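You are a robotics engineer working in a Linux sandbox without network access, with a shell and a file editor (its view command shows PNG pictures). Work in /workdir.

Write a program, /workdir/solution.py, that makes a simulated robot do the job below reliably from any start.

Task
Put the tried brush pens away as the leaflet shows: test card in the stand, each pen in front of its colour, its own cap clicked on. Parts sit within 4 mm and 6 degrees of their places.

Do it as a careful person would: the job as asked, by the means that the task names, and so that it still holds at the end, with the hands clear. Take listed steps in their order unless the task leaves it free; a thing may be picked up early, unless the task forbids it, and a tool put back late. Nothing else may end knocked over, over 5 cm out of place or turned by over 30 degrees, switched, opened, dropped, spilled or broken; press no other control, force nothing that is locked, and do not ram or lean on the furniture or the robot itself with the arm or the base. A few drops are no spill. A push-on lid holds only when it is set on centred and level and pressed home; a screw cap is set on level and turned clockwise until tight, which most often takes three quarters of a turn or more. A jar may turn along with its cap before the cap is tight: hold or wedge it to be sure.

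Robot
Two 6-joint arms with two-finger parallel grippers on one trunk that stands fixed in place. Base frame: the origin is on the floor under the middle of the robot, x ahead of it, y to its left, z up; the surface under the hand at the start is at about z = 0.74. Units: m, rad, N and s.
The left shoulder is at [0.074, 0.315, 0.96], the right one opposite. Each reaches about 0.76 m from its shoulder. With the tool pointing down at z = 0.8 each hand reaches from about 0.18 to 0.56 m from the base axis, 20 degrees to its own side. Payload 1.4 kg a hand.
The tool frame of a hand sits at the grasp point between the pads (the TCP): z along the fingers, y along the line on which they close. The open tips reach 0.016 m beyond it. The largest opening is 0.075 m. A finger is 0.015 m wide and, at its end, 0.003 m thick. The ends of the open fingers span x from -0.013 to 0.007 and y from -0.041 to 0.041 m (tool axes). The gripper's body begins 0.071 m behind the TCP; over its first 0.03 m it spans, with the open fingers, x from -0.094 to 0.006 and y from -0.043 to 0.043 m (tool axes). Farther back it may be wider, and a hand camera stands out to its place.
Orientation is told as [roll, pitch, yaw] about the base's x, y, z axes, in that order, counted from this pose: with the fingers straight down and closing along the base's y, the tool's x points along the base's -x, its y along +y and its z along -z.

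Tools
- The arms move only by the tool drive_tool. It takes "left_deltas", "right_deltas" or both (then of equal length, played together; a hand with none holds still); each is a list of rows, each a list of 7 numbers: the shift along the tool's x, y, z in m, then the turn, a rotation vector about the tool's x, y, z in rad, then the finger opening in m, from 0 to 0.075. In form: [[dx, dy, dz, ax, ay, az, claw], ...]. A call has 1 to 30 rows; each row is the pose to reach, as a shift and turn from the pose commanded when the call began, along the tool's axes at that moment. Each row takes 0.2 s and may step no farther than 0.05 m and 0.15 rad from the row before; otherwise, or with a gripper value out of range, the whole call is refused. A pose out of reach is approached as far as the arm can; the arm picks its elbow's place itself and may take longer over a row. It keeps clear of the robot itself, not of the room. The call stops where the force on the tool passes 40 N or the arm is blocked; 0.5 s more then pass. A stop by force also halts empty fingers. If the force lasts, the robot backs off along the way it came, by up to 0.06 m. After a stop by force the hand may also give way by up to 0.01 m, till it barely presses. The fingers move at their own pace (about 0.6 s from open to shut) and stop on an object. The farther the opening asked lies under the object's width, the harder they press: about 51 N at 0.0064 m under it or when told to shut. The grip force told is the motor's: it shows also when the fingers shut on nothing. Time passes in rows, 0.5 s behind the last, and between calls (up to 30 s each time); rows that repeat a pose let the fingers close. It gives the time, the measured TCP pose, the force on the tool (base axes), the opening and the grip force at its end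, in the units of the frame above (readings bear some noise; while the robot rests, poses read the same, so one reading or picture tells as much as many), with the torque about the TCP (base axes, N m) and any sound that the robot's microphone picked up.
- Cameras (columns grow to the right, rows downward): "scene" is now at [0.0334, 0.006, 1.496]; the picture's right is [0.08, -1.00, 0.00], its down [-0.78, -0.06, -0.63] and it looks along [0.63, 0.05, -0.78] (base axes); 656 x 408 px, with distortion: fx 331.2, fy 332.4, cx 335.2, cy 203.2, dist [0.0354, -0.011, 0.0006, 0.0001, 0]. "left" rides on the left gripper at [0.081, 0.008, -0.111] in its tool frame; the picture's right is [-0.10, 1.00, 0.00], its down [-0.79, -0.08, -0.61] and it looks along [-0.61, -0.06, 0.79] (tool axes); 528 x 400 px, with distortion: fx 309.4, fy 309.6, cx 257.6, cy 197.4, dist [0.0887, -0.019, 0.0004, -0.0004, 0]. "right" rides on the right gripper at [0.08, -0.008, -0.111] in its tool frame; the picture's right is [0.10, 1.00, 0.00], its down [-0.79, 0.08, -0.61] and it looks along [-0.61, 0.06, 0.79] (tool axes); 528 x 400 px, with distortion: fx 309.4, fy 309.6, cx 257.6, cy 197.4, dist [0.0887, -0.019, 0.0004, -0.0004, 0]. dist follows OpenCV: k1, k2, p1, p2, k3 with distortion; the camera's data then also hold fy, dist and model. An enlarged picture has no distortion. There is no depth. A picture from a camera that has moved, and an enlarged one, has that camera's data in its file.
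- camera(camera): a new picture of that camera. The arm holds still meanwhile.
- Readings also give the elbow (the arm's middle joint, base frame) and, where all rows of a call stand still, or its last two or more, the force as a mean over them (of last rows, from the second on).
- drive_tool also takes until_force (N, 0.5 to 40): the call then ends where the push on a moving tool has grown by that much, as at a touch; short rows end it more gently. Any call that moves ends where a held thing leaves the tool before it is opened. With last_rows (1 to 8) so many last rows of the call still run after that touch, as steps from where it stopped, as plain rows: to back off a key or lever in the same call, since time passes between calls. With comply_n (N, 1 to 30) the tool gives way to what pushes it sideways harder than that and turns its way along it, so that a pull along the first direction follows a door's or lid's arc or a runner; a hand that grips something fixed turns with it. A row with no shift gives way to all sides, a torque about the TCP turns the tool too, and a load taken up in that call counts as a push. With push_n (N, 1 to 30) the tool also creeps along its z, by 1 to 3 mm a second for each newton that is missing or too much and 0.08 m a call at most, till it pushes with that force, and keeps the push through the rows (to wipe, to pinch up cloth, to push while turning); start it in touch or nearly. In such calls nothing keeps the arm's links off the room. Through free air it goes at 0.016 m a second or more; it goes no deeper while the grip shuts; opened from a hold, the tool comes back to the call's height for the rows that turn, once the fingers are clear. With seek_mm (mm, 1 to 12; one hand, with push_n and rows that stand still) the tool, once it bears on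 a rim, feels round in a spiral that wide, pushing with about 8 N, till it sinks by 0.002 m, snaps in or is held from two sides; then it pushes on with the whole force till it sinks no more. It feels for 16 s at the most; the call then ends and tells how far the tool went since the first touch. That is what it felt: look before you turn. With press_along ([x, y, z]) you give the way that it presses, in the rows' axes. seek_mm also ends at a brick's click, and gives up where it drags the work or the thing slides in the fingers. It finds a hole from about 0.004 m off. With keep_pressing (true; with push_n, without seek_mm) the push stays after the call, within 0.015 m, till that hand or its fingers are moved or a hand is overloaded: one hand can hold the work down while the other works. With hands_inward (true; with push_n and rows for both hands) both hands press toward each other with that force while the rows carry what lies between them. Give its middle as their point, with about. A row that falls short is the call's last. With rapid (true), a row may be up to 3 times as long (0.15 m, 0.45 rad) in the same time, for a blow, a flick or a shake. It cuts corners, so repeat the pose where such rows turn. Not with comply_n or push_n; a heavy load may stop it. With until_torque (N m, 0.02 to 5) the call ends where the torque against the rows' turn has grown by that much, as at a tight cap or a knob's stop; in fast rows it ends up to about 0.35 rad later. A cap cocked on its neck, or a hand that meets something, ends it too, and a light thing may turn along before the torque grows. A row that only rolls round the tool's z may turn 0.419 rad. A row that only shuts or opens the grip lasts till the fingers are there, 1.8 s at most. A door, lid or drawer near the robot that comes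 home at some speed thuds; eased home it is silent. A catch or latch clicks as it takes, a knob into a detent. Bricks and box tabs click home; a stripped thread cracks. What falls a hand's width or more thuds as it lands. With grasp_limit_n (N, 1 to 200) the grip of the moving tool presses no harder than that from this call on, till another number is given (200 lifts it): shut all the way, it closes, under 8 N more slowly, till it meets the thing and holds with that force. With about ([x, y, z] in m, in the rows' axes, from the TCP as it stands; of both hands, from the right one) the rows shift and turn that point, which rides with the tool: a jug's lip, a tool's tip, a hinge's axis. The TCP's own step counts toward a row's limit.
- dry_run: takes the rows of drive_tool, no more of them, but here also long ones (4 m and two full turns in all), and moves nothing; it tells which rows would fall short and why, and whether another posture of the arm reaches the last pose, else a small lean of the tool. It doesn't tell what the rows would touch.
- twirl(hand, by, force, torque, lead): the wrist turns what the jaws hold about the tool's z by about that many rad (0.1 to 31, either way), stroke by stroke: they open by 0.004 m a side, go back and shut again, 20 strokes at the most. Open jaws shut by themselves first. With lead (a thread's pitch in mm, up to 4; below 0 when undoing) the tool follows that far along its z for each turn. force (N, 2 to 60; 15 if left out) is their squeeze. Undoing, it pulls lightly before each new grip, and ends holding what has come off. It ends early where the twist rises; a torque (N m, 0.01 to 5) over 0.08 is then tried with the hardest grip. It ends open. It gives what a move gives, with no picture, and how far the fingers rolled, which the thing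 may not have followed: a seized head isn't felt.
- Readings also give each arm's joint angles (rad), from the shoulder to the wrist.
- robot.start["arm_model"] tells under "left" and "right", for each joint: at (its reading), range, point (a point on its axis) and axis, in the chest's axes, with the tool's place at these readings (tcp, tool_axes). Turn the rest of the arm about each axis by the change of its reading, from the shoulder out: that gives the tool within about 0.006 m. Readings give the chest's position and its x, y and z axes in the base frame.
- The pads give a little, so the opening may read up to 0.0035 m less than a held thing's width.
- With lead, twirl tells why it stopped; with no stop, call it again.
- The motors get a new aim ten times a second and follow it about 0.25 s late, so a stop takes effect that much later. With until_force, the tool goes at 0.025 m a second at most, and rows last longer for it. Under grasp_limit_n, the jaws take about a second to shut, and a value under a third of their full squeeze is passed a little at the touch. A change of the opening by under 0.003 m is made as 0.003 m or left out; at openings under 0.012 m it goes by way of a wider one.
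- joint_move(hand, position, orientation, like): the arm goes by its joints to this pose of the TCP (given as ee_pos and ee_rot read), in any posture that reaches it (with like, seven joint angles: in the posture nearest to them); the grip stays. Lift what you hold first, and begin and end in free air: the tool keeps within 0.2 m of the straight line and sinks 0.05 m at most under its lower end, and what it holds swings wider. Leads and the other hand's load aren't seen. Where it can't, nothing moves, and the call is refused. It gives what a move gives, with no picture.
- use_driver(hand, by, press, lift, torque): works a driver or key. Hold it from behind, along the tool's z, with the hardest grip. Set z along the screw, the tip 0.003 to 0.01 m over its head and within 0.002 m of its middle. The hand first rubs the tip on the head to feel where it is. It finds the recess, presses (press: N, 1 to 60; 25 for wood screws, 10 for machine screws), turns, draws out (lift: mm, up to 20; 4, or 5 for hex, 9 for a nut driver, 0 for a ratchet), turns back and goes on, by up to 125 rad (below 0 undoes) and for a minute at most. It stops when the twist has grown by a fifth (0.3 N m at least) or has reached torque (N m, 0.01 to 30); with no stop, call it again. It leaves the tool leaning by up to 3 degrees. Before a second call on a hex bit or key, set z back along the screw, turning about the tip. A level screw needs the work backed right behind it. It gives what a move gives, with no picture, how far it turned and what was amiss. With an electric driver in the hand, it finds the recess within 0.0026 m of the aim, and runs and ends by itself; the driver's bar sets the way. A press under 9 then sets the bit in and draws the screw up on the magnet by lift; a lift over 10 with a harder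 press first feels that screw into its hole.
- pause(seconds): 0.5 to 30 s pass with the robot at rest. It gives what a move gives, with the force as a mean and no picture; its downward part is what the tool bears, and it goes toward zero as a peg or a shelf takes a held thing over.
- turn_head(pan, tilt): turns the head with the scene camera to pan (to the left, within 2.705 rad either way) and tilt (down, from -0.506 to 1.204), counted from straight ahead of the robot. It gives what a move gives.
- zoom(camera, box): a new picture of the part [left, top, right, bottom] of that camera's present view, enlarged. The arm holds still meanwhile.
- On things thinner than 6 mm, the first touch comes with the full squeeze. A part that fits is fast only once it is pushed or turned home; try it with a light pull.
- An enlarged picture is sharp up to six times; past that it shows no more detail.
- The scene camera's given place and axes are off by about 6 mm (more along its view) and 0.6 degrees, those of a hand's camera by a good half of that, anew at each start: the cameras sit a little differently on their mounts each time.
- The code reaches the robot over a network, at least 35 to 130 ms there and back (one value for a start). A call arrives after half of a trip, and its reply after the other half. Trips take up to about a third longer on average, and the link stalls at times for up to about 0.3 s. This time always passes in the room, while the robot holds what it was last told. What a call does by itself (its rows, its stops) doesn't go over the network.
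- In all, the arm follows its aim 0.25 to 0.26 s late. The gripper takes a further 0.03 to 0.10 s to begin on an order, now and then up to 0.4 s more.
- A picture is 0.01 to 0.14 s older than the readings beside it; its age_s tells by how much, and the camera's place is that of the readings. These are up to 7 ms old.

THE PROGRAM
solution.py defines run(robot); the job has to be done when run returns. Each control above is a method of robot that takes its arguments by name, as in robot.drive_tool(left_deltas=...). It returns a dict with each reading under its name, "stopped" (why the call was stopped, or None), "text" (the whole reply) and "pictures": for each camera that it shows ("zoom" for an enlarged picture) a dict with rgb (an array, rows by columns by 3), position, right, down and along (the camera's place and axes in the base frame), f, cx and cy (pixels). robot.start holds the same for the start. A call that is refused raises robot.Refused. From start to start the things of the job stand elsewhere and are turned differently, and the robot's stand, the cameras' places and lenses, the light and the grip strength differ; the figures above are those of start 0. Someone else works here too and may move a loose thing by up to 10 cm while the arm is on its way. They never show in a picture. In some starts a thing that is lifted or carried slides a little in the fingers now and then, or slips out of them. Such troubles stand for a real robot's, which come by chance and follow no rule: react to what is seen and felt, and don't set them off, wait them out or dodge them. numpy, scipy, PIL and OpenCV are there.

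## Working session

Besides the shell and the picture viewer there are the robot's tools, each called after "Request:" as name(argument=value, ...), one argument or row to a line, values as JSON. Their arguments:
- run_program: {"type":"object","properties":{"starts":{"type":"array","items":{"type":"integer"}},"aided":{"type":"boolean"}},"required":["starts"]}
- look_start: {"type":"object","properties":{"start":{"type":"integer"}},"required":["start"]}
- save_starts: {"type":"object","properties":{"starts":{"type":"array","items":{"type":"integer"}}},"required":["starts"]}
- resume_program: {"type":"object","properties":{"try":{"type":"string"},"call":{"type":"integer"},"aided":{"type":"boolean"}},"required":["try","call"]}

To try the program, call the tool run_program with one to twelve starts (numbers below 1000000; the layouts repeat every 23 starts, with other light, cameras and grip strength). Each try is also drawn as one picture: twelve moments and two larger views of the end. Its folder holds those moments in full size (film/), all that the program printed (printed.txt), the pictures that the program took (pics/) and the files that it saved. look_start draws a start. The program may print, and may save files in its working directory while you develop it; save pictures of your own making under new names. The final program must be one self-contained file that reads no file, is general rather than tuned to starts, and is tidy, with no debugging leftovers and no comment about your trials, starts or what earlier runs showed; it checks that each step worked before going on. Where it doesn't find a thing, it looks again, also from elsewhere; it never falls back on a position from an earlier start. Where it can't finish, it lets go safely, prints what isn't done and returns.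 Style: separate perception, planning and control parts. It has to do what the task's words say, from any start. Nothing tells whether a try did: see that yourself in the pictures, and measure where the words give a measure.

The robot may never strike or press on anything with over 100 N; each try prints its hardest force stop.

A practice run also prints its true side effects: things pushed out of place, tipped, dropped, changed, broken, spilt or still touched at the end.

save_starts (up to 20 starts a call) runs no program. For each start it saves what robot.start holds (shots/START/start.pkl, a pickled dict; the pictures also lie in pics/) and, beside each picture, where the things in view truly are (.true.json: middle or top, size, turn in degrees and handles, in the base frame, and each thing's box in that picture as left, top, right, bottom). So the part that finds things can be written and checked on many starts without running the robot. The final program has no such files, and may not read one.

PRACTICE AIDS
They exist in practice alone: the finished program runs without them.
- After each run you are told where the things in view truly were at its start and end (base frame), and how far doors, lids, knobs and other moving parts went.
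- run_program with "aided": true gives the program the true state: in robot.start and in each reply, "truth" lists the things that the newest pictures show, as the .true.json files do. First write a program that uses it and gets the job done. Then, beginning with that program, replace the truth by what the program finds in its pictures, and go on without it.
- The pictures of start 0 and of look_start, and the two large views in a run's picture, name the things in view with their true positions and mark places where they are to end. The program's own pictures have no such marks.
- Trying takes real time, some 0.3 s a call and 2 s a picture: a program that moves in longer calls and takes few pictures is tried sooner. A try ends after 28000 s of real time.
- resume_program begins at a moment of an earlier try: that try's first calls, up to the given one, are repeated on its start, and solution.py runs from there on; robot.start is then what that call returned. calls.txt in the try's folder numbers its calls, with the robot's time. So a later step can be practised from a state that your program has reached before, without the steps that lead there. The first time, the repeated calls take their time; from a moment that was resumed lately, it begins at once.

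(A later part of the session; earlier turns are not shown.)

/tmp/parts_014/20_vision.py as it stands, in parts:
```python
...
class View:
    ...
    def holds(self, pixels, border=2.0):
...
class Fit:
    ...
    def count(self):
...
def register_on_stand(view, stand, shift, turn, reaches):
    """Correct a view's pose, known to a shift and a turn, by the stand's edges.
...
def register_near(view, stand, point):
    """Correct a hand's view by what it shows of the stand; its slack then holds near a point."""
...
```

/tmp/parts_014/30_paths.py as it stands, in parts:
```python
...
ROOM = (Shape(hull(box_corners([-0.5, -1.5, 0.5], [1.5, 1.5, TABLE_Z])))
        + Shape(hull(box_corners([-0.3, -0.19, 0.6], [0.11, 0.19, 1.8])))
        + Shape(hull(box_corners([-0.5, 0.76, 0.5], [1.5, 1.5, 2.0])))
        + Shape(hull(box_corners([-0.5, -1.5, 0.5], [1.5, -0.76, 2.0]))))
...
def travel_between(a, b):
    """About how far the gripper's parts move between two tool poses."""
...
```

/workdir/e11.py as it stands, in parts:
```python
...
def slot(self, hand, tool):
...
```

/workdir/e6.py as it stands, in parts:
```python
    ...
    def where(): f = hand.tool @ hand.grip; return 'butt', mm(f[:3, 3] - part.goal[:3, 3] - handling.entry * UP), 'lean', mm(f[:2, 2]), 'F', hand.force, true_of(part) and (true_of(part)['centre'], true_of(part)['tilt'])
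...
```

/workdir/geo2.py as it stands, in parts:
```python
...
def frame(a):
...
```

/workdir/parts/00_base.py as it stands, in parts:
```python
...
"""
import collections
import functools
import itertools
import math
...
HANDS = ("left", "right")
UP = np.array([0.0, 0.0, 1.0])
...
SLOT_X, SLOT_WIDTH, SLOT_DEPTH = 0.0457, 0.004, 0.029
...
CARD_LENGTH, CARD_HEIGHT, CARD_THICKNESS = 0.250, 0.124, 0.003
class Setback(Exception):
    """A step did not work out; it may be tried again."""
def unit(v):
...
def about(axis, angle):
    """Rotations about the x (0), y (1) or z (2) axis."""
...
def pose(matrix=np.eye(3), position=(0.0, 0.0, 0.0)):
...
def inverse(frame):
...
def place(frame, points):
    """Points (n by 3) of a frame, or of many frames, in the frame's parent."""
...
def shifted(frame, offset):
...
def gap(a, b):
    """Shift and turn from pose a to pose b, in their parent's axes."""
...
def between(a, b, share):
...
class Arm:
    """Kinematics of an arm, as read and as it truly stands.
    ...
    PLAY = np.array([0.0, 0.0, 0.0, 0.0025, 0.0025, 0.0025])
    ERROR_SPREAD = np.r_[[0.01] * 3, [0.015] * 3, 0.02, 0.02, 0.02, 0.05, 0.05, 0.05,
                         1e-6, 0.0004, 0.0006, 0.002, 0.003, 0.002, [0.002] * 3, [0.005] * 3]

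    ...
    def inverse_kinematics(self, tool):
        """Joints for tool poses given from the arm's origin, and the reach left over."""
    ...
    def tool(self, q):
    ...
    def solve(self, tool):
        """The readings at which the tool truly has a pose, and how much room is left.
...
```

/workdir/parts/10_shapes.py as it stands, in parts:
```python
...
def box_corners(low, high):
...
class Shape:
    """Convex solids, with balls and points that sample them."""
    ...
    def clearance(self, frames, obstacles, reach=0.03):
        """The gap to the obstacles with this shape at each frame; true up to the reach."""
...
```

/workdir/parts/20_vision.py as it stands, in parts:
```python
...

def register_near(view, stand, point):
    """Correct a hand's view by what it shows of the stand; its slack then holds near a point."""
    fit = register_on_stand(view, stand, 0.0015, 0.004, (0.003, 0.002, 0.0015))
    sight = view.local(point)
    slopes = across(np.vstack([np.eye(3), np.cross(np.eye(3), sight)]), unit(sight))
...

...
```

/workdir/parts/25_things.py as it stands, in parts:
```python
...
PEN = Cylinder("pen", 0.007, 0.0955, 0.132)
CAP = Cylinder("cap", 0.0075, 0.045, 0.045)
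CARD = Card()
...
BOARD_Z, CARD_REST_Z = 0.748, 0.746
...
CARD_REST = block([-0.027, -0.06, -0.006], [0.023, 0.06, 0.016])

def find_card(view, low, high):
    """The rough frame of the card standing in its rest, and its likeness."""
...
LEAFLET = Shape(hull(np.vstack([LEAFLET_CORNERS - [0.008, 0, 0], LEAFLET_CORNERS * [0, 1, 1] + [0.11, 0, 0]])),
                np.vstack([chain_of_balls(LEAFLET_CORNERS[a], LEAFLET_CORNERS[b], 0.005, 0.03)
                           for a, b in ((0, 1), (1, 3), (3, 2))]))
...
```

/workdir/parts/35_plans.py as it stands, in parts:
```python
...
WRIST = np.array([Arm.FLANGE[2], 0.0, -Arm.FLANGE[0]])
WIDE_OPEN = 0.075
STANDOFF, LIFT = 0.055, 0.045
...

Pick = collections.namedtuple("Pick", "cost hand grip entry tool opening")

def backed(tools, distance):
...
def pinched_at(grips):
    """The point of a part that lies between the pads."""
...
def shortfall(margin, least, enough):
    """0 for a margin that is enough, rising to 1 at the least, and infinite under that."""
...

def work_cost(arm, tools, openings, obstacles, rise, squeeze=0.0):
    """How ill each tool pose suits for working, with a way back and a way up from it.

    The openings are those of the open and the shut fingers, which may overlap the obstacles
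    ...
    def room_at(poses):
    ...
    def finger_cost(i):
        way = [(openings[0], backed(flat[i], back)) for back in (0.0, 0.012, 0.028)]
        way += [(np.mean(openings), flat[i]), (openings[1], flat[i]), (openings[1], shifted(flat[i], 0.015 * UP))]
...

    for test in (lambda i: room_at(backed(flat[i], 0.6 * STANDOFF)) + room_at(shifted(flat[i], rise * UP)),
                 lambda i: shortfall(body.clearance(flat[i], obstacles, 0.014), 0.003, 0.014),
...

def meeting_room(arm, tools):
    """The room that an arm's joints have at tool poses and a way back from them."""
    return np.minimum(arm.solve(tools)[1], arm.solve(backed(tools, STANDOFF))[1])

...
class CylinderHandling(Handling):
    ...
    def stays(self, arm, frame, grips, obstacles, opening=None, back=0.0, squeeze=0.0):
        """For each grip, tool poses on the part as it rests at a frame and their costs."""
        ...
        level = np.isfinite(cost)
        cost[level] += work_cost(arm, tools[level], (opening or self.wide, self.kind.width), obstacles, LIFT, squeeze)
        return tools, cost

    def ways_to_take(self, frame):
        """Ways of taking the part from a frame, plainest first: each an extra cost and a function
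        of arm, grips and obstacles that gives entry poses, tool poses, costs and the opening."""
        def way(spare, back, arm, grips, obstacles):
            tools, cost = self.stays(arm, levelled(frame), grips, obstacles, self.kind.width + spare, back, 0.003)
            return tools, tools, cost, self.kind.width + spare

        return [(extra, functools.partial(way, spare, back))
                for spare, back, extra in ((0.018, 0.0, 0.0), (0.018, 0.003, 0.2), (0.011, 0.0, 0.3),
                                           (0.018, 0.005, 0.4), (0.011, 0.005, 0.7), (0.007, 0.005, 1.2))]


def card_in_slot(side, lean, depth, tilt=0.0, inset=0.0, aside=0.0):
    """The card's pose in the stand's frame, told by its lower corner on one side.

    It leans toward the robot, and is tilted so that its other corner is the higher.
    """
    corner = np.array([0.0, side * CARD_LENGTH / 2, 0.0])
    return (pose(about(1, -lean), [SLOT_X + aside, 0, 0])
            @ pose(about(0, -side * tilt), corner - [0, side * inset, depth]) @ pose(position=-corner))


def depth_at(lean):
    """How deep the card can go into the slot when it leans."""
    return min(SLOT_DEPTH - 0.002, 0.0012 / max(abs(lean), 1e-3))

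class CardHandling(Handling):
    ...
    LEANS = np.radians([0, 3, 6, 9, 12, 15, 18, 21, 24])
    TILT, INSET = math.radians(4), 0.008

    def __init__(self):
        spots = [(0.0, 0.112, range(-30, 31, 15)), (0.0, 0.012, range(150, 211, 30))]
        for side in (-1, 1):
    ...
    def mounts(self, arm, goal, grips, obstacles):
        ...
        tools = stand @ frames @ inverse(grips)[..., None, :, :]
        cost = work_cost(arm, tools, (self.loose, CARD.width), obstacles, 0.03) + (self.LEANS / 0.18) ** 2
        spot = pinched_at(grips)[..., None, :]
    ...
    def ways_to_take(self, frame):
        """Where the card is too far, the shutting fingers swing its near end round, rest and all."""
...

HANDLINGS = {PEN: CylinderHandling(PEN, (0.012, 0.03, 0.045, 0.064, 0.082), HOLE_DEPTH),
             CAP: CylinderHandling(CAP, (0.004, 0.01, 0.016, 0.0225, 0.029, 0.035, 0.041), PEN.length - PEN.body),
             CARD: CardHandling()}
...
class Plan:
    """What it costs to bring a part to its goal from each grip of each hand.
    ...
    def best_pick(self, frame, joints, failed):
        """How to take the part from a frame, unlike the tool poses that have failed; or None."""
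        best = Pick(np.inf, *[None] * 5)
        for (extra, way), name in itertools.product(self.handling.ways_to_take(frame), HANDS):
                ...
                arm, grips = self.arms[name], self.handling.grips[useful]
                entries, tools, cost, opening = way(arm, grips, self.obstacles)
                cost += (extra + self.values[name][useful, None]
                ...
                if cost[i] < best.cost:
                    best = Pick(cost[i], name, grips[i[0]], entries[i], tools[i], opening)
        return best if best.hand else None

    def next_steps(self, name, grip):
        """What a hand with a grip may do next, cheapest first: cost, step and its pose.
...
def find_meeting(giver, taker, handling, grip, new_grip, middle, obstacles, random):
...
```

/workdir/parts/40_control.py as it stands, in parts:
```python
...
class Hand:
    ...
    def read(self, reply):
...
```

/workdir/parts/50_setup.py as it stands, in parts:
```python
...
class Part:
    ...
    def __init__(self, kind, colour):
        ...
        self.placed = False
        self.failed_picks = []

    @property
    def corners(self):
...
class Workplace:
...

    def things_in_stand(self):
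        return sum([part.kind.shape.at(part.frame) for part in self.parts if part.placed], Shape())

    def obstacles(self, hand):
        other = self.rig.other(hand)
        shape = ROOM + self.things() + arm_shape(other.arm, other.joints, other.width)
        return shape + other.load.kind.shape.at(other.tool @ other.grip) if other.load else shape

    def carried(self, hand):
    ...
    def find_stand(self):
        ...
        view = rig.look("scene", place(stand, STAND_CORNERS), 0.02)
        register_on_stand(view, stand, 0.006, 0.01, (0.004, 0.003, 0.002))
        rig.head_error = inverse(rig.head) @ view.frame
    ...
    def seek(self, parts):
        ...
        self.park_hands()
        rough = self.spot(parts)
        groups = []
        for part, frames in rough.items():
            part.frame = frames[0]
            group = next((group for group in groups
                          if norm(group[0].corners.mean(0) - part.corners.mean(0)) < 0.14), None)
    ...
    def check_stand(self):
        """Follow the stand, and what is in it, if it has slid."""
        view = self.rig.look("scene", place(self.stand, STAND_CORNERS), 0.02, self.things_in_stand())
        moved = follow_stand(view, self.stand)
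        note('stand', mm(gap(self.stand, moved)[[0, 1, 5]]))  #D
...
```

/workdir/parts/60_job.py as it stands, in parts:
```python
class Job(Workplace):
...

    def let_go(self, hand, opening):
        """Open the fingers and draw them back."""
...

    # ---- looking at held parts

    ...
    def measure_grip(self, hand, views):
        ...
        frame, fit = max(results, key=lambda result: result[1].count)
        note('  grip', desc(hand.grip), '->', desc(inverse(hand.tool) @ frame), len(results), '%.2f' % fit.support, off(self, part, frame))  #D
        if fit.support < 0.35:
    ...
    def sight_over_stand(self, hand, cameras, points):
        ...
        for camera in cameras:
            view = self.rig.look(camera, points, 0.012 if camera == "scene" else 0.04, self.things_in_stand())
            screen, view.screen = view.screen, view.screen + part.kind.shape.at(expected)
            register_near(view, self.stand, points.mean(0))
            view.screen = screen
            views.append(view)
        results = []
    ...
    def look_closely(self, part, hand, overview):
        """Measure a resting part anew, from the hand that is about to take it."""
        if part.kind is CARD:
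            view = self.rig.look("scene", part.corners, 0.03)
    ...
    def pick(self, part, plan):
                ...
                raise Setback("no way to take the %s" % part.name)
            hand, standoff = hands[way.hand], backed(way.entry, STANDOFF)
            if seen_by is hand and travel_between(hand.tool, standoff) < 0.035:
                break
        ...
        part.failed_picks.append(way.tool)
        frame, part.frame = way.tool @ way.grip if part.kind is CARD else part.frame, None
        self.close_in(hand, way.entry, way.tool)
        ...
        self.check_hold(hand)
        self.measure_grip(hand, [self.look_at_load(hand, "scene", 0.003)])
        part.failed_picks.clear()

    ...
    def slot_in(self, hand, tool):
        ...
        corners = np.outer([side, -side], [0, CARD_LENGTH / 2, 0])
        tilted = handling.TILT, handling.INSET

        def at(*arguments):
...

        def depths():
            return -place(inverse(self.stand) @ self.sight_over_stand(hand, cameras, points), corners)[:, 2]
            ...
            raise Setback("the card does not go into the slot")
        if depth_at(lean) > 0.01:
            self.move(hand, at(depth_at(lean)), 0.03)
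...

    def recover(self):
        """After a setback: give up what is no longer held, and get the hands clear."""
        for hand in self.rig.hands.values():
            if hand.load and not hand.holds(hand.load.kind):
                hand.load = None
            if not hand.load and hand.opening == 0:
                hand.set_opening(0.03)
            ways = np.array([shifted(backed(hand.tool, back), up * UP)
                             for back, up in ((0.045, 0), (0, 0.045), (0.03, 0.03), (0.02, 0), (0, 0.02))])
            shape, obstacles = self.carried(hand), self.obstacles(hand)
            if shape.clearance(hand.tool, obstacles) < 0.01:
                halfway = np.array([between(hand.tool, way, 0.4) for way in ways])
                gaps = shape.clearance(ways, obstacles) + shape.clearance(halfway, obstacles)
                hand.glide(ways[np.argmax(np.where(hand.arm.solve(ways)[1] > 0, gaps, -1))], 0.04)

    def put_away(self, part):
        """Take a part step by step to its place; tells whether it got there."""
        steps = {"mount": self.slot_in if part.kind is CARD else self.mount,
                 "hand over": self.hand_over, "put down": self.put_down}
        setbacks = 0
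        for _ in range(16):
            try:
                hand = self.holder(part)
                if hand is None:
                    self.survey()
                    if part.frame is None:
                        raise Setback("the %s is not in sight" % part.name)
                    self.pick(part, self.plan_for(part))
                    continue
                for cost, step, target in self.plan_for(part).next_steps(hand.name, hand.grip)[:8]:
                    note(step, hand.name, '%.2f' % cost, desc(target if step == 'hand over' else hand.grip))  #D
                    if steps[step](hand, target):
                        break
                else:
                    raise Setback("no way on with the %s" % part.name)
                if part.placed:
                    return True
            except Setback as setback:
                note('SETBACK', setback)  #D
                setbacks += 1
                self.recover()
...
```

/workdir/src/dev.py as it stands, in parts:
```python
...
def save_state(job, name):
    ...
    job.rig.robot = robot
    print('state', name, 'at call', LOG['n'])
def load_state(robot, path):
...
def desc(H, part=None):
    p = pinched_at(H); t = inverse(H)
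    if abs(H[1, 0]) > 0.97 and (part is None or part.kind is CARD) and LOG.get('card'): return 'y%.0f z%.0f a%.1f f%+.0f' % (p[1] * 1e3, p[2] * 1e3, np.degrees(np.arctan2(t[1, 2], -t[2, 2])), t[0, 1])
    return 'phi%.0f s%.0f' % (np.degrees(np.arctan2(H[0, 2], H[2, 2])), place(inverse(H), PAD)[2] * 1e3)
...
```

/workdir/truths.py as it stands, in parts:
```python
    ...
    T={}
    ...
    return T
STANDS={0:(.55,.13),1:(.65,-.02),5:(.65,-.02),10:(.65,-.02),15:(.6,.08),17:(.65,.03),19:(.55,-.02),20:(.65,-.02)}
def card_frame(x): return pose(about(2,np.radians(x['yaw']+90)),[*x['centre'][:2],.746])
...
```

View /workdir/shots/5/pics/000_scene.png

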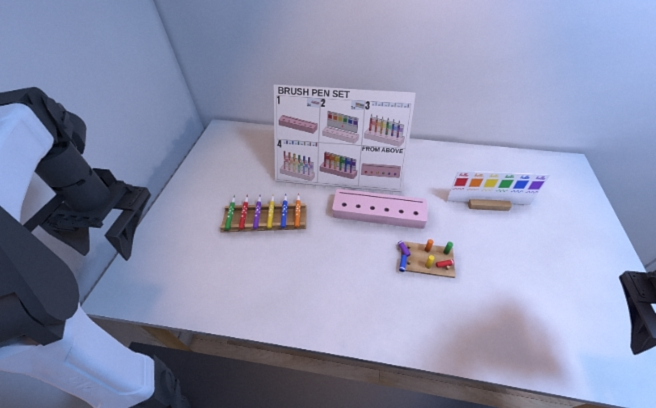

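```bash
cd /workdir; cat >> lib.py <<'E'
class _U(pickle.Unpickler):
    def persistent_load(self,k): return globals()[k]
def load_job(run,name='known'):
    d=sorted(glob.glob('/workdir/runs/%s*'%run),key=len)[0];return _U(open(d+'/state_%s.pkl'%name,'rb')).load()[0]
E
cat > /tmp/a.py <<'E'
exec(open('lib.py').read());exec(open('truths.py').read())
job=load_job('017_start5');H=HANDLINGS[CARD];arm=job.rig.hands['right'].arm
print(arm.errors[:12]);F=job.card.frame;print(F)
O=ROOM+job.things(without=job.card)
pl=job.plan_for(job.card);print(np.isfinite(pl.values['right']).sum(),len(H.grips))
for sw in (-36,-33,-30,-27,-24,24,27,30,33,36):
    tools=H.tools(F@pose(about(2,np.radians(sw))),H.grips)[:,0]
    q,room=arm.solve(tools);_,spare=arm.inverse_kinematics(inverse(arm.base)@tools)
    for i in np.argsort(-room)[:4]:
        if room[i]>-0.1: print(sw,cdesc(H.grips[i]),'room %.3f spare %.3f'%(room[i],spare[i]),q[i].round(2),'back %.3f up %.3f'%(arm.solve(backed(tools[i],.033))[1],arm.solve(shifted(tools[i],LIFT*UP))[1]),'cost',work_cost(arm,tools[i:i+1],(.075,.003),O,LIFT),'val %.1f'%pl.values['right'][i])
E
OMP_NUM_THREADS=1 python3 /tmp/a.py
```

```text
[ 0.0045 -0.0006  0.001   0.0024 -0.0086  0.0016  0.0028 -0.0111  0.006  -0.0308 -0.0245 -0.0281]
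[[ 0.9955 -0.0863  0.038   0.7459]
 [ 0.0862  0.9963  0.0055 -0.3571]
 [-0.0384 -0.0022  0.9993  0.7461]
 [ 0.      0.      0.      1.    ]]
154 154
24 y92 z115 a-85 f+1 room 0.195 spare 0.014 [ 0.29  1.36  0.71 -0.02 -1.32  0.44] back 0.147 up 0.195 cost [inf] val 6.1
24 y92 z115 a-90 f+1 room 0.168 spare 0.021 [ 0.3   1.4   0.8  -0.54 -1.34  0.06] back 0.113 up 0.168 cost [inf] val 5.8
24 y115 z115 a-85 f+1 room 0.161 spare 0.016 [ 0.33  1.34  0.73  0.07 -1.36  0.53] back 0.117 up 0.161 cost [inf] val 6.4
24 y115 z115 a-95 f+1 room 0.142 spare 0.012 [ 0.34  1.56  0.67 -1.07 -1.36 -0.43] back 0.093 up 0.142 cost [inf] val 6.1
27 y113 z85 a-75 f+1 room 0.320 spare 0.011 [ 0.3   1.34  0.65  0.47 -1.18  0.82] back 0.300 up 0.251 cost [inf] val 6.2
27 y92 z115 a-80 f+1 room 0.295 spare 0.019 [ 0.28  1.27  0.78  0.16 -1.22  0.59] back 0.252 up 0.295 cost [inf] val 6.2
27 y115 z115 a-80 f+1 room 0.264 spare 0.021 [ 0.31  1.25  0.81  0.23 -1.25  0.67] back 0.224 up 0.264 cost [inf] val 6.5
27 y115 z115 a-75 f+1 room 0.263 spare 0.008 [ 0.3   1.31  0.59  0.56 -1.19  0.83] back 0.218 up 0.095 cost [0.2469] val 6.4
30 y115 z115 a-70 f+1 room 0.401 spare 0.016 [ 0.28  1.21  0.73  0.55 -1.08  0.83] back 0.410 up 0.267 cost [0.] val 6.7
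30 y92 z115 a-75 f+1 room 0.401 spare 0.024 [ 0.26  1.2   0.84  0.26 -1.12  0.66] back 0.362 up 0.401 cost [0.3766] val 6.2
30 y113 z85 a-75 f+1 room 0.374 spare 0.030 [ 0.29  1.22  0.92  0.22 -1.14  0.71] back 0.337 up 0.374 cost [inf] val 6.2
30 y115 z115 a-75 f+1 room 0.372 spare 0.028 [ 0.3   1.17  0.89  0.3  -1.14  0.72] back 0.335 up 0.372 cost [0.2154] val 6.4
33 y92 z115 a-70 f+1 room 0.509 spare 0.028 [ 0.24  1.14  0.89  0.32 -1.01  0.68] back 0.473 up 0.469 cost [0.] val 6.2
33 y115 z115 a-65 f+1 room 0.486 spare 0.022 [ 0.26  1.14  0.82  0.55 -0.97  0.82] back 0.522 up 0.354 cost [0.] val 6.8
33 y115 z115 a-70 f+1 room 0.482 spare 0.034 [ 0.27  1.1   0.96  0.34 -1.03  0.74] back 0.447 up 0.482 cost [0.] val 6.7
33 y113 z50 a-60 f+1 room 0.449 spare 0.019 [ 0.24  1.26  0.78  0.55 -0.89  0.87] back 0.525 up 0.386 cost [0.7516] val 6.2
36 y113 z50 a-60 f+1 room 0.636 spare 0.034 [ 0.23  1.17  0.97  0.39 -0.85  0.79] back 0.637 up 0.591 cost [0.0493] val 6.2
36 y115 z115 a-65 f+1 room 0.593 spare 0.038 [ 0.25  1.05  1.    0.39 -0.92  0.74] back 0.561 up 0.578 cost [0.] val 6.8
36 y113 z85 a-60 f+1 room 0.590 spare 0.030 [ 0.23  1.12  0.92  0.48 -0.85  0.79] back 0.637 up 0.501 cost [0.] val 6.4
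36 y92 z115 a-70 f+1 room 0.556 spare 0.042 [ 0.23  1.07  1.05  0.18 -0.96  0.61] back 0.518 up 0.556 cost [0.] val 6.2
```

```bash
cd /workdir; python3 - <<'E'
import re
def sub(f,a,b,n=1):
    s=open(f).read(); assert s.count(a)>=1,(f,a); open(f,'w').write(s.replace(a,b) if n==0 else s.replace(a,b,n))
P='parts/35_plans.py'
sub(P,'"cost hand grip entry tool opening")','"cost hand grip entry tool exit opening")')
sub(P,'''def work_cost(arm, tools, openings, obstacles, rise, squeeze=0.0):
    """How ill each tool pose suits for working, with a way back and a way up from it.
''','''def work_cost(arm, tools, openings, obstacles, rise, back=0.6 * STANDOFF, squeeze=0.0):
    """How ill each tool pose suits for working, with a way up and a way back from it.
''')
sub(P,'room_at(backed(flat[i], 0.6 * STANDOFF))','room_at(backed(flat[i], back))')
sub(P,'backed(flat[i], back)) for back in (0.0, 0.012, 0.028)]','backed(flat[i], away)) for away in (0.0, 0.012, 0.028)]')
sub(P,'obstacles, LIFT, squeeze)','obstacles, LIFT,\n                                 squeeze=squeeze)')
sub(P,'''gives entry poses, tool poses, costs and the opening."""''','''gives costs, the opening, and the tool's poses as it comes
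        in, as it shuts and before it lifts."""''')
sub(P,'return tools, tools, cost, self.kind.width + spare','return cost, self.kind.width + spare, tools, tools, tools')
sub(P,'obstacles, 0.03) + (self.LEANS / 0.18) ** 2','obstacles, 0.03, 0.0) + (self.LEANS / 0.18) ** 2')
a=open(P).read();i=a.index('    def ways_to_take(self, frame):\n        """Where the card');j=a.index('HANDLINGS = {')
a=a[:i]+'''    def ways_to_take(self, frame):
        """Where the card is too far, the shutting fingers swing its near end round, rest and all.

        After a wide swing they haul the rest a little nearer, which lets them turn it part way back.
        """
        def way(swing, arm, grips, obstacles):
            excess = np.clip(abs(swing) - 0.35, 0.0, 0.12)
            hauled = shifted(frame, -0.28 * excess * frame[:3, 0]) @ pose(about(2, swing - np.sign(swing) * excess))
            tools, exits = self.tools(frame @ pose(about(2, swing)), grips), self.tools(hauled, grips)
            opening = WIDE_OPEN if swing else 0.035
            cost = np.maximum(work_cost(arm, tools, (opening, CARD.width), obstacles, 0.0, 0.0),
                              work_cost(arm, exits, (CARD.width, CARD.width), obstacles, 0.03, 0.0))
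            spots = pinched_at(grips)
            off = place(inverse(tools[:, 0]) @ frame, spots[:, None])[:, :, 1]
            sweep = about(0, (np.clip(off, -0.022, 0.022) - off) / Arm.FLANGE[0])
            entries = tools @ pose(sweep, WRIST) @ pose(position=-WRIST)
            cost += shortfall(meeting_room(arm, entries, 0.6 * STANDOFF), 0.01, 0.05)
            return cost + np.where(swing and abs(spots[:, 1:2]) < 0.1, np.inf, 0.0), opening, entries, tools, exits

        swings = np.outer([6, 11, 15, 19, 22, 25, 27, 29, 31, 33], [-1, 1]).ravel() if frame[2, 3] < 0.749 else []
        return [((swing / 0.27) ** 2 + 0.2 * (swing != 0), functools.partial(way, swing))
                for swing in np.radians([0, *swings])]


'''+a[j:]
open(P,'w').write(a)
sub(P,'''def meeting_room(arm, tools):''','''def meeting_room(arm, tools, back=STANDOFF):''')
sub(P,'arm.solve(backed(tools, STANDOFF))[1])','arm.solve(backed(tools, back))[1])')
sub(P,'Pick(np.inf, *[None] * 5)','Pick(np.inf, *[None] * 6)')
sub(P,'entries, tools, cost, opening = way(','cost, opening, entries, tools, exits = way(')
sub(P,'entries[i], tools[i], opening)','entries[i], tools[i], exits[i], opening)')
E
cat > /tmp/a.py <<'E'
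exec(open('lib.py').read());exec(open('truths.py').read())
H=HANDLINGS[CARD];rng=np.random.default_rng(0)
def one(s,arms):
    T=truth_of(s);sx,sy=T['pink pen stand']['centre'][:2] if 'pink pen stand' in T else STANDS[s]
    stand=pose(position=[sx-.0178,sy,.78]);F=card_frame(T['pen test card'])
    O=ROOM+STAND.at(stand)+LEAFLET.at(pose(position=[sx+.18,sy+.05,0]))+CARD_REST.at(F)
    mid=np.array([stand[0,3]-.18,0,.95])
    pl=Plan(arms,CARD,stand@card_in_slot(1,0,SLOT_DEPTH),O,mid,[])
    p=pl.best_pick(F,{n:np.zeros(6) for n in HANDS},[])
    if p is None: return '%d NONE'%s
    o='%d pick %s %.1f %s sw%.0f'%(s,p.hand[0],p.cost,cdesc(p.grip),np.degrees(gap(F,p.tool@p.grip)[5]));name,g=p.hand,p.grip
    for k in range(5):
        for j,(c,st,tg) in enumerate(pl.next_steps(name,g)[:8]):
            if st=='mount': return o+' | M lean%.0f c%.1f'%(-np.degrees(gap(stand,tg@g)[4]),c)
            oth=HANDS[name=='left']
            if find_meeting(arms[name],arms[oth],H,g,tg,mid,O,rng) is not None: name,g=oth,tg;o+=' | %s%s %s'%('!'*j,name[0],cdesc(g));break
        else: return o+' STUCK'
    return o
for r in ('017_start5','017_start10','017_start22'):
    job=load_job(r);arms={n:h.arm for n,h in job.rig.hands.items()}
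    for s in (1,3,5,20,17): print(one(s,arms),flush=True)
E
sed -i 's/10:(.65,-.02)/10:(.6,-.02)/' truths.py; OMP_NUM_THREADS=1 python3 /tmp/a.py
```

```text
1 pick r 6.7 y115 z115 a-65 f-1 sw15 | l y70 z112 a30 f-1 | r y0 z12 a180 f-1 | l y92 z115 a-75 f+1 | M lean12 c1.4
3 pick l 6.7 y115 z115 a-80 f+1 sw15 | r y-113 z12 a165 f-1 | l y92 z115 a-70 f+1 | M lean15 c2.1
5 pick r 10.3 y113 z85 a-60 f+1 sw31 | l y70 z112 a15 f+1 | r y0 z12 a-150 f-1 | l y92 z115 a-75 f+1 | M lean12 c1.4
20 pick r 10.0 y115 z115 a-75 f+1 sw27 | l y-70 z112 a0 f+1 | r y0 z12 a-150 f-1 | l y92 z115 a-75 f+1 | M lean12 c1.4
17 pick l 4.7 y115 z115 a-75 f+1 sw15 | M lean18 c3.2
1 pick r 6.6 y115 z115 a-60 f-1 sw15 | l y70 z112 a30 f-1 | r y0 z12 a180 f-1 | l y92 z115 a-85 f+1 | M lean9 c1.4
3 pick r 6.7 y115 z115 a-60 f-1 sw11 | l y0 z12 a180 f-1 | r y-92 z115 a80 f-1 | M lean12 c1.5
5 pick r 9.7 y113 z85 a-60 f+1 sw29 | l y70 z112 a15 f+1 | r y0 z12 a180 f-1 | l y92 z115 a-85 f+1 | M lean9 c1.4
20 pick r 9.5 y115 z115 a-70 f+1 sw27 | l y-70 z112 a45 f+1 | r y0 z12 a180 f-1 | l y92 z115 a-85 f+1 | M lean9 c1.4
17 pick r 6.0 y113 z85 a-45 f-1 sw15 | l y0 z12 a180 f+1 | r y-92 z115 a80 f-1 | M lean12 c1.5
1 pick r 7.0 y115 z115 a-70 f-1 sw15 | l y70 z112 a30 f-1 | r y0 z12 a180 f-1 | l y92 z115 a-85 f+1 | M lean9 c1.5
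3 pick r 7.3 y115 z115 a-70 f+1 sw11 | l y-113 z12 a165 f-1 | r y-92 z115 a80 f-1 | M lean15 c2.5
5 pick r 10.6 y113 z85 a-60 f+1 sw31 | l y70 z112 a15 f+1 | r y0 z12 a180 f-1 | l y92 z115 a-85 f+1 | M lean9 c1.5
20 pick r 10.2 y115 z115 a-75 f+1 sw27 | l y-70 z112 a0 f+1 | r y0 z12 a-150 f-1 | l y92 z115 a-80 f+1 | M lean12 c1.6
17 pick r 7.7 y115 z115 a-70 f+1 sw15 | l y-113 z12 a165 f-1 | r y-92 z115 a80 f-1 | M lean15 c2.5
```

```bash
cd /workdir; cat > /tmp/ed.py <<'E'
def sub(f,a,b,n=1):
    f='/workdir/parts/'+f; s=open(f).read(); assert s.count(a)>=1,(f,a); open(f,'w').write(s.replace(a,b) if n==0 else s.replace(a,b,n))
def cut(f,a,b,new):
    f='/workdir/parts/'+f; s=open(f).read(); i=s.index(a); j=s.index(b,i+1) if b else len(s); open(f,'w').write(s[:i]+new+s[j:])
E
cp /tmp/ed.py ed.py; python3 - <<'E'
from ed import *
sub('35_plans.py','abs(swing) - 0.35','abs(swing) - 0.4')
sub('00_base.py','np.r_[[0.01] * 3, [0.015] * 3,','np.r_[[0.014] * 3, [0.015] * 3,')
S='50_setup.py'
sub(S,'register_on_stand(view, stand, 0.006, 0.01, (0.004, 0.003, 0.002))','register_on_stand(view, stand, 0.01, 0.01, (0.004, 0.003, 0.002))')
cut(S,'    def things_in_stand','    def obstacles','''    def things_in_stand(self):
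        """The shape of the parts that are in the stand or in a hand."""
        frames = [(part, part.frame) for part in self.parts if part.placed]
        frames += [(hand.load, hand.tool @ hand.grip) for hand in self.rig.hands.values() if hand.load]
        return sum([part.kind.shape.at(frame) for part, frame in frames], Shape())

''')
sub(S,'''        rough = self.spot(parts)
        groups = []
        for part, frames in rough.items():
            part.frame = frames[0]
''','''        rough, groups = {}, []
        for kind in PEN, CAP:
            rough.update(self.spot([part for part in parts if part.kind is kind]))
            for part, frames in rough.items():
                part.frame = frames[0]
        for part in rough:
''')
J='60_job.py'
cut(J,'    def let_go','    # ---- looking at held','''    def withdraw(self, hand):
        """Draw a hand out of a tight place: back, up or both, as it stays clearest."""
        tool, shape, obstacles = hand.tool, self.carried(hand), self.obstacles(hand)
        ways = np.array([shifted(backed(tool, back), up * UP) for back, up in
                         ((STANDOFF, 0), (0.035, 0), (0, 0.045), (0.03, 0.03), (0.015, 0.03), (0.02, 0), (0, 0.02))])
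        stages = np.array([between(tool, way, [0.2, 0.4, 0.7, 1.0]) for way in ways])
        merit = shape.clearance(stages, obstacles, 0.012).sum(1) - 0.0005 * np.arange(len(ways))
        self.move(hand, ways[np.argmax(merit + np.minimum(hand.arm.solve(stages)[1].min(1), 0))], rest=0)

    def let_go(self, hand, opening):
        """Open the fingers and draw them back."""
        hand.load = None
        hand.set_opening(opening)
        way = backed(hand.tool, STANDOFF)
        if hand.arm.solve(way)[1] > 0:
            self.move(hand, way, rest=0)
        else:
            self.withdraw(hand)

''')
sub(J,'''            screen, view.screen = view.screen, view.screen + part.kind.shape.at(expected)
            register_near(view, self.stand, points.mean(0))
            view.screen = screen
''','''            register_near(view, self.stand, points.mean(0), part.kind.shape.at(expected))
''')
sub(J,'0.04, self.things_in_stand())','0.04, self.things_in_stand())')
cut(S,'    def things_in_stand','    def obstacles','''    def things_in_stand(self):
        return sum([part.kind.shape.at(part.frame) for part in self.parts if part.placed], Shape())

    def loads(self):
        return sum([hand.load.kind.shape.at(hand.tool @ hand.grip) for hand in self.rig.hands.values() if hand.load],
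                   Shape())

''')
sub(S,'0.02, self.things_in_stand())\n        moved','0.02, self.things_in_stand() + self.loads())\n        moved')
V='20_vision.py'
sub(V,'''def register_near(view, stand, point):
    """Correct a hand's view by what it shows of the stand; its slack then holds near a point."""
    fit = register_on_stand(view, stand, 0.0015, 0.004, (0.003, 0.002, 0.0015))
''','''def register_near(view, stand, point, load):
    """Correct a view by what it shows of the stand beside a load; its slack then holds near a point."""
    screen, view.screen = view.screen, view.screen + load
    fit = register_on_stand(view, stand, 0.0015, 0.004, (0.003, 0.002, 0.0015))
    view.screen = screen
''')
sub(J,'''            hand, standoff = hands[way.hand], backed(way.entry, STANDOFF)
''','''            hand = hands[way.hand]
            standoffs = backed(way.entry, np.array([[1.0], [0.8], [0.6]]) * STANDOFF)
            standoff = standoffs[np.argmax(np.minimum(hand.arm.solve(standoffs)[1], 0.01))]
''')
cut(J,'        frame, part.frame = way.tool @ way.grip','        self.measure_grip(hand, [self.look_at_load(hand, "scene", 0.003)])\n        part.failed','''        frame, part.frame = part.frame, None
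        self.close_in(hand, way.entry, way.tool)
        hand.load, hand.grip = part, inverse(hand.tool) @ (way.tool @ way.grip if part.kind is CARD else frame)
        self.check_hold(hand)
        if travel_between(way.tool, way.exit) > 0.002:
            self.move(hand, way.exit, 0.03)
        if part.kind is CARD and frame[2, 3] < CARD_REST_Z + 0.003:
            self.furniture["card rest"] = CARD_REST.at(hand.tool @ hand.grip)
        lifted = shifted(hand.tool, np.array([[LIFT], [0.03]]) * UP)
        self.move(hand, lifted[np.argmax(np.minimum(hand.arm.solve(lifted)[1], 0.0))])
        self.check_hold(hand)
''')
sub('35_plans.py','frame[2, 3] < 0.749 else []','in_rest(frame) else []')
sub(J,'frame[2, 3] < CARD_REST_Z + 0.003:','in_rest(frame):')
sub('25_things.py','def find_card(view','''def in_rest(card_frame):
    return card_frame[2, 3] < CARD_REST_Z + 0.003


def find_card(view''')
cut(J,'        def depths():','        if depth_at(lean) > 0.01','''        def levelled_in():
            """With the near corner in, slide it to the slot's end and lower the far one."""
            for press in (0.002, 0.003, 0.004, 0.0):
                self.check_hold(hand)
                self.take_aim(hand, cameras, points)
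                depths = -place(inverse(self.stand) @ hand.tool @ hand.grip, corners)[:, 2]
                note('  depths', '%.0f' % np.degrees(lean), mm(depths), hand.force)  #D
                if depths[0] < 0.0012 or depths[1] > 0.0008 or not press:
                    return depths.min() > 0.0008
                self.move(hand, [at(deep, 0.8 * handling.TILT, -press), at(deep, -0.008, 0.0005 - press)], 0.02)

        self.travel(hand, hand.arm.solve(at(-0.012, *tilted))[0])
        self.check_hold(hand)
        points = place(self.stand, box_corners([0, -0.02 * side, 0], [SLOT_X, side * CARD_LENGTH / 2, 0.115]))
        cameras = self.watch(hand, points, [self.stand[:3, :3] @ unit([-0.55, -0.75 * side, 0.35])])
        cameras.remove(hand.name)
        for _ in range(10):
            if not self.take_aim(hand, cameras, points):
                return True
            self.move(hand, at(-0.006, *tilted, 0.003), 0.03)
            hand.settle(place(hand.grip, corners[0]), 0.002)
            self.move(hand, [at(depth, *tilted, aside) for depth, aside in handling.SWEEPS], 0.012)
            if levelled_in():
                break
            self.move(hand, at(-0.012, *tilted), 0.03)
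            self.check_stand()
        else:
            raise Setback("the card does not go into the slot")
''')
sub(J,'        tilted = handling.TILT, handling.INSET\n','        tilted, deep = (handling.TILT, handling.INSET), min(depth_at(lean) + 0.002, 0.008)\n')
sub(J,"self.move(hand, at(-0.012, *tilted), 0.03)","self.move(hand, [shifted(hand.tool, 0.014 * UP), at(-0.012, *tilted)], 0.03)")
sub('35_plans.py','''    TILT, INSET = math.radians(4), 0.008
''','''    TILT, INSET = math.radians(4), 0.008
    # Depth and offset at the turning points of the corner's search across the slot.
    SWEEPS = ((0.0005, 0.0035), (0.002, -0.0045), (0.004, 0.004), (0.005, -0.003), (0.007, 0.0))
''')
cut(J,'    def recover',None,'''    def recover(self):
        """After a setback: give up what is no longer held, and get the hands clear."""
        for hand in self.rig.hands.values():
            with contextlib.suppress(Setback):
                if hand.load and not hand.holds(hand.load.kind):
                    hand.load = None
                if not hand.load and hand.opening == 0:
                    hand.set_opening(0.03)
                if self.carried(hand).clearance(hand.tool, self.obstacles(hand)) < 0.01:
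                    self.withdraw(hand)

    def advance(self, part):
        """Take the next step with a part."""
        hand = self.holder(part)
        if hand is None:
            self.survey()
            if part.frame is None:
                raise Setback("the %s is not in sight" % part.name)
            return self.pick(part, self.plan_for(part))
        steps = {"mount": self.slot_in if part.kind is CARD else self.mount,
                 "hand over": self.hand_over, "put down": self.put_down}
        for _, step, target in self.plan_for(part).next_steps(hand.name, hand.grip)[:8]:
            note(step, hand.name, '%.2f' % _, desc(target if step == 'hand over' else hand.grip, part))  #D
            if steps[step](hand, target):
                return
        raise Setback("no way on with the %s" % part.name)

    def put_away(self, part):
        """Take a part step by step to its place, as far as that goes."""
        setbacks = 0
        for _ in range(20):
            try:
                self.advance(part)
            except Setback as setback:
                note('SETBACK', setback)  #D
                part.trouble = str(setback)
                setbacks += 1
                self.recover()
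            if part.placed or setbacks > (5 if self.holder(part) else 2):
                break
        note('DONE', part.name, part.placed, true_of(part) and (true_of(part)['centre'], true_of(part)['tilt']))  #D

    def empty_hands(self):
        """Put down what the hands still hold."""
        for hand in self.rig.hands.values():
            for _ in range(3):
                if hand.load:
                    try:
                        plan = self.plan_for(hand.load)
                        self.put_down(hand, plan.way_down(hand.name, hand.grip))
                    except Setback:
                        self.recover()

    def due(self, parts):
        """Those of some parts that are still to be put away, in the best order."""
        ready = [part for part in parts if not part.placed
                 and (part.kind is not CAP or self.pens[self.caps.index(part)].placed)]
        return sorted(ready, key=lambda part: (part.frame is None or part.frame[2, 2] < 0.9, -part.seat[1, 3]))

    def work(self):
        self.get_to_know()
        save_state(self, 'known')  #D
        for parts in [self.card], self.pens, self.caps:
            for _ in range(3):
                for part in self.due(parts):
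                    self.put_away(part)
                    self.empty_hands()
            save_state(self, parts[0].kind.name)  #D


def run(robot):
    job = Job(robot)
    try:
        job.work()
        job.park_hands()
    except Setback as setback:
        print("Stopped:", setback)
    for part in job.parts:
        if not part.placed:
            print("Not done: the %s is not in its place (%s)." % (part.name, part.trouble))
''')
sub(S,'        self.failed_picks = []\n','        self.failed_picks, self.trouble = [], "not begun"\n')
sub('00_base.py','import collections\n','import collections\nimport contextlib\n')
sub('35_plans.py','''    def next_steps(self''','''    def way_down(self, name, grip):
        """The best tool pose for putting the part down from a grip."""
        ways = [self.handling.stays(self.arms[name], spot, grip, self.obstacles) for spot in self.spots]
        tools, cost = min(ways, key=lambda way: way[1].min(), default=(None, np.array([np.inf])))
        if not np.isfinite(cost.min()):
            raise Setback("nowhere to put it down")
        return tools[cost.argmin()]

    def next_steps(self''')
E
cat > e12.py <<'E'
_run = run
def run(robot):
    LOG['card'] = 1
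    try: _run(robot)
    except Exception: print(traceback.format_exc()[-400:]); note(traceback.format_exc()[-900:])
    finally: dump()
E
sed -i "s/    print('state', name, 'at call', LOG\['n'\])/    note('state', name)/; s/and (part is None or part.kind is CARD) and LOG.get('card')/and (part is None or part.kind is CARD) and LOG.get('card') and abs(H[1, 0]) > 0.995 and (part is not None or abs(p[1]) > 0.01 or abs(p[0]) < 0.002 and False)/" src/dev.py
sed -i "s/desc(hand.grip), '->', desc(inverse(hand.tool) @ frame)/desc(hand.grip, part), '->', desc(inverse(hand.tool) @ frame, part)/" parts/60_job.py
python3 - <<'E'
s=open('/workdir/src/dev.py').read()
i=s.index("    if abs(H[1, 0])");j=s.index(": return 'y%.0f")
open('/workdir/src/dev.py','w').write(s[:i]+"    if part.kind is CARD"+s[j:])
E
./build.sh e12.py 5000; cat mock.py | head -60
```

```text
import pickle,sys,numpy as np
ns={};exec(open('solution.py').read(),ns)
st=pickle.load(open('shots/0/start.pkl','rb'))
class R:
    start=st;Refused=RuntimeError;n=0
    def __getattr__(s,k):
        def f(**kw):
            R.n+=1;d=dict(st);d['pictures']=dict(st['pictures'],zoom=st['pictures']['scene']);return d
        return f
ns['dump']=lambda:None;ns['print']=lambda *a,**k:None
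ns['run'](R());print('mock calls',R.n)
```

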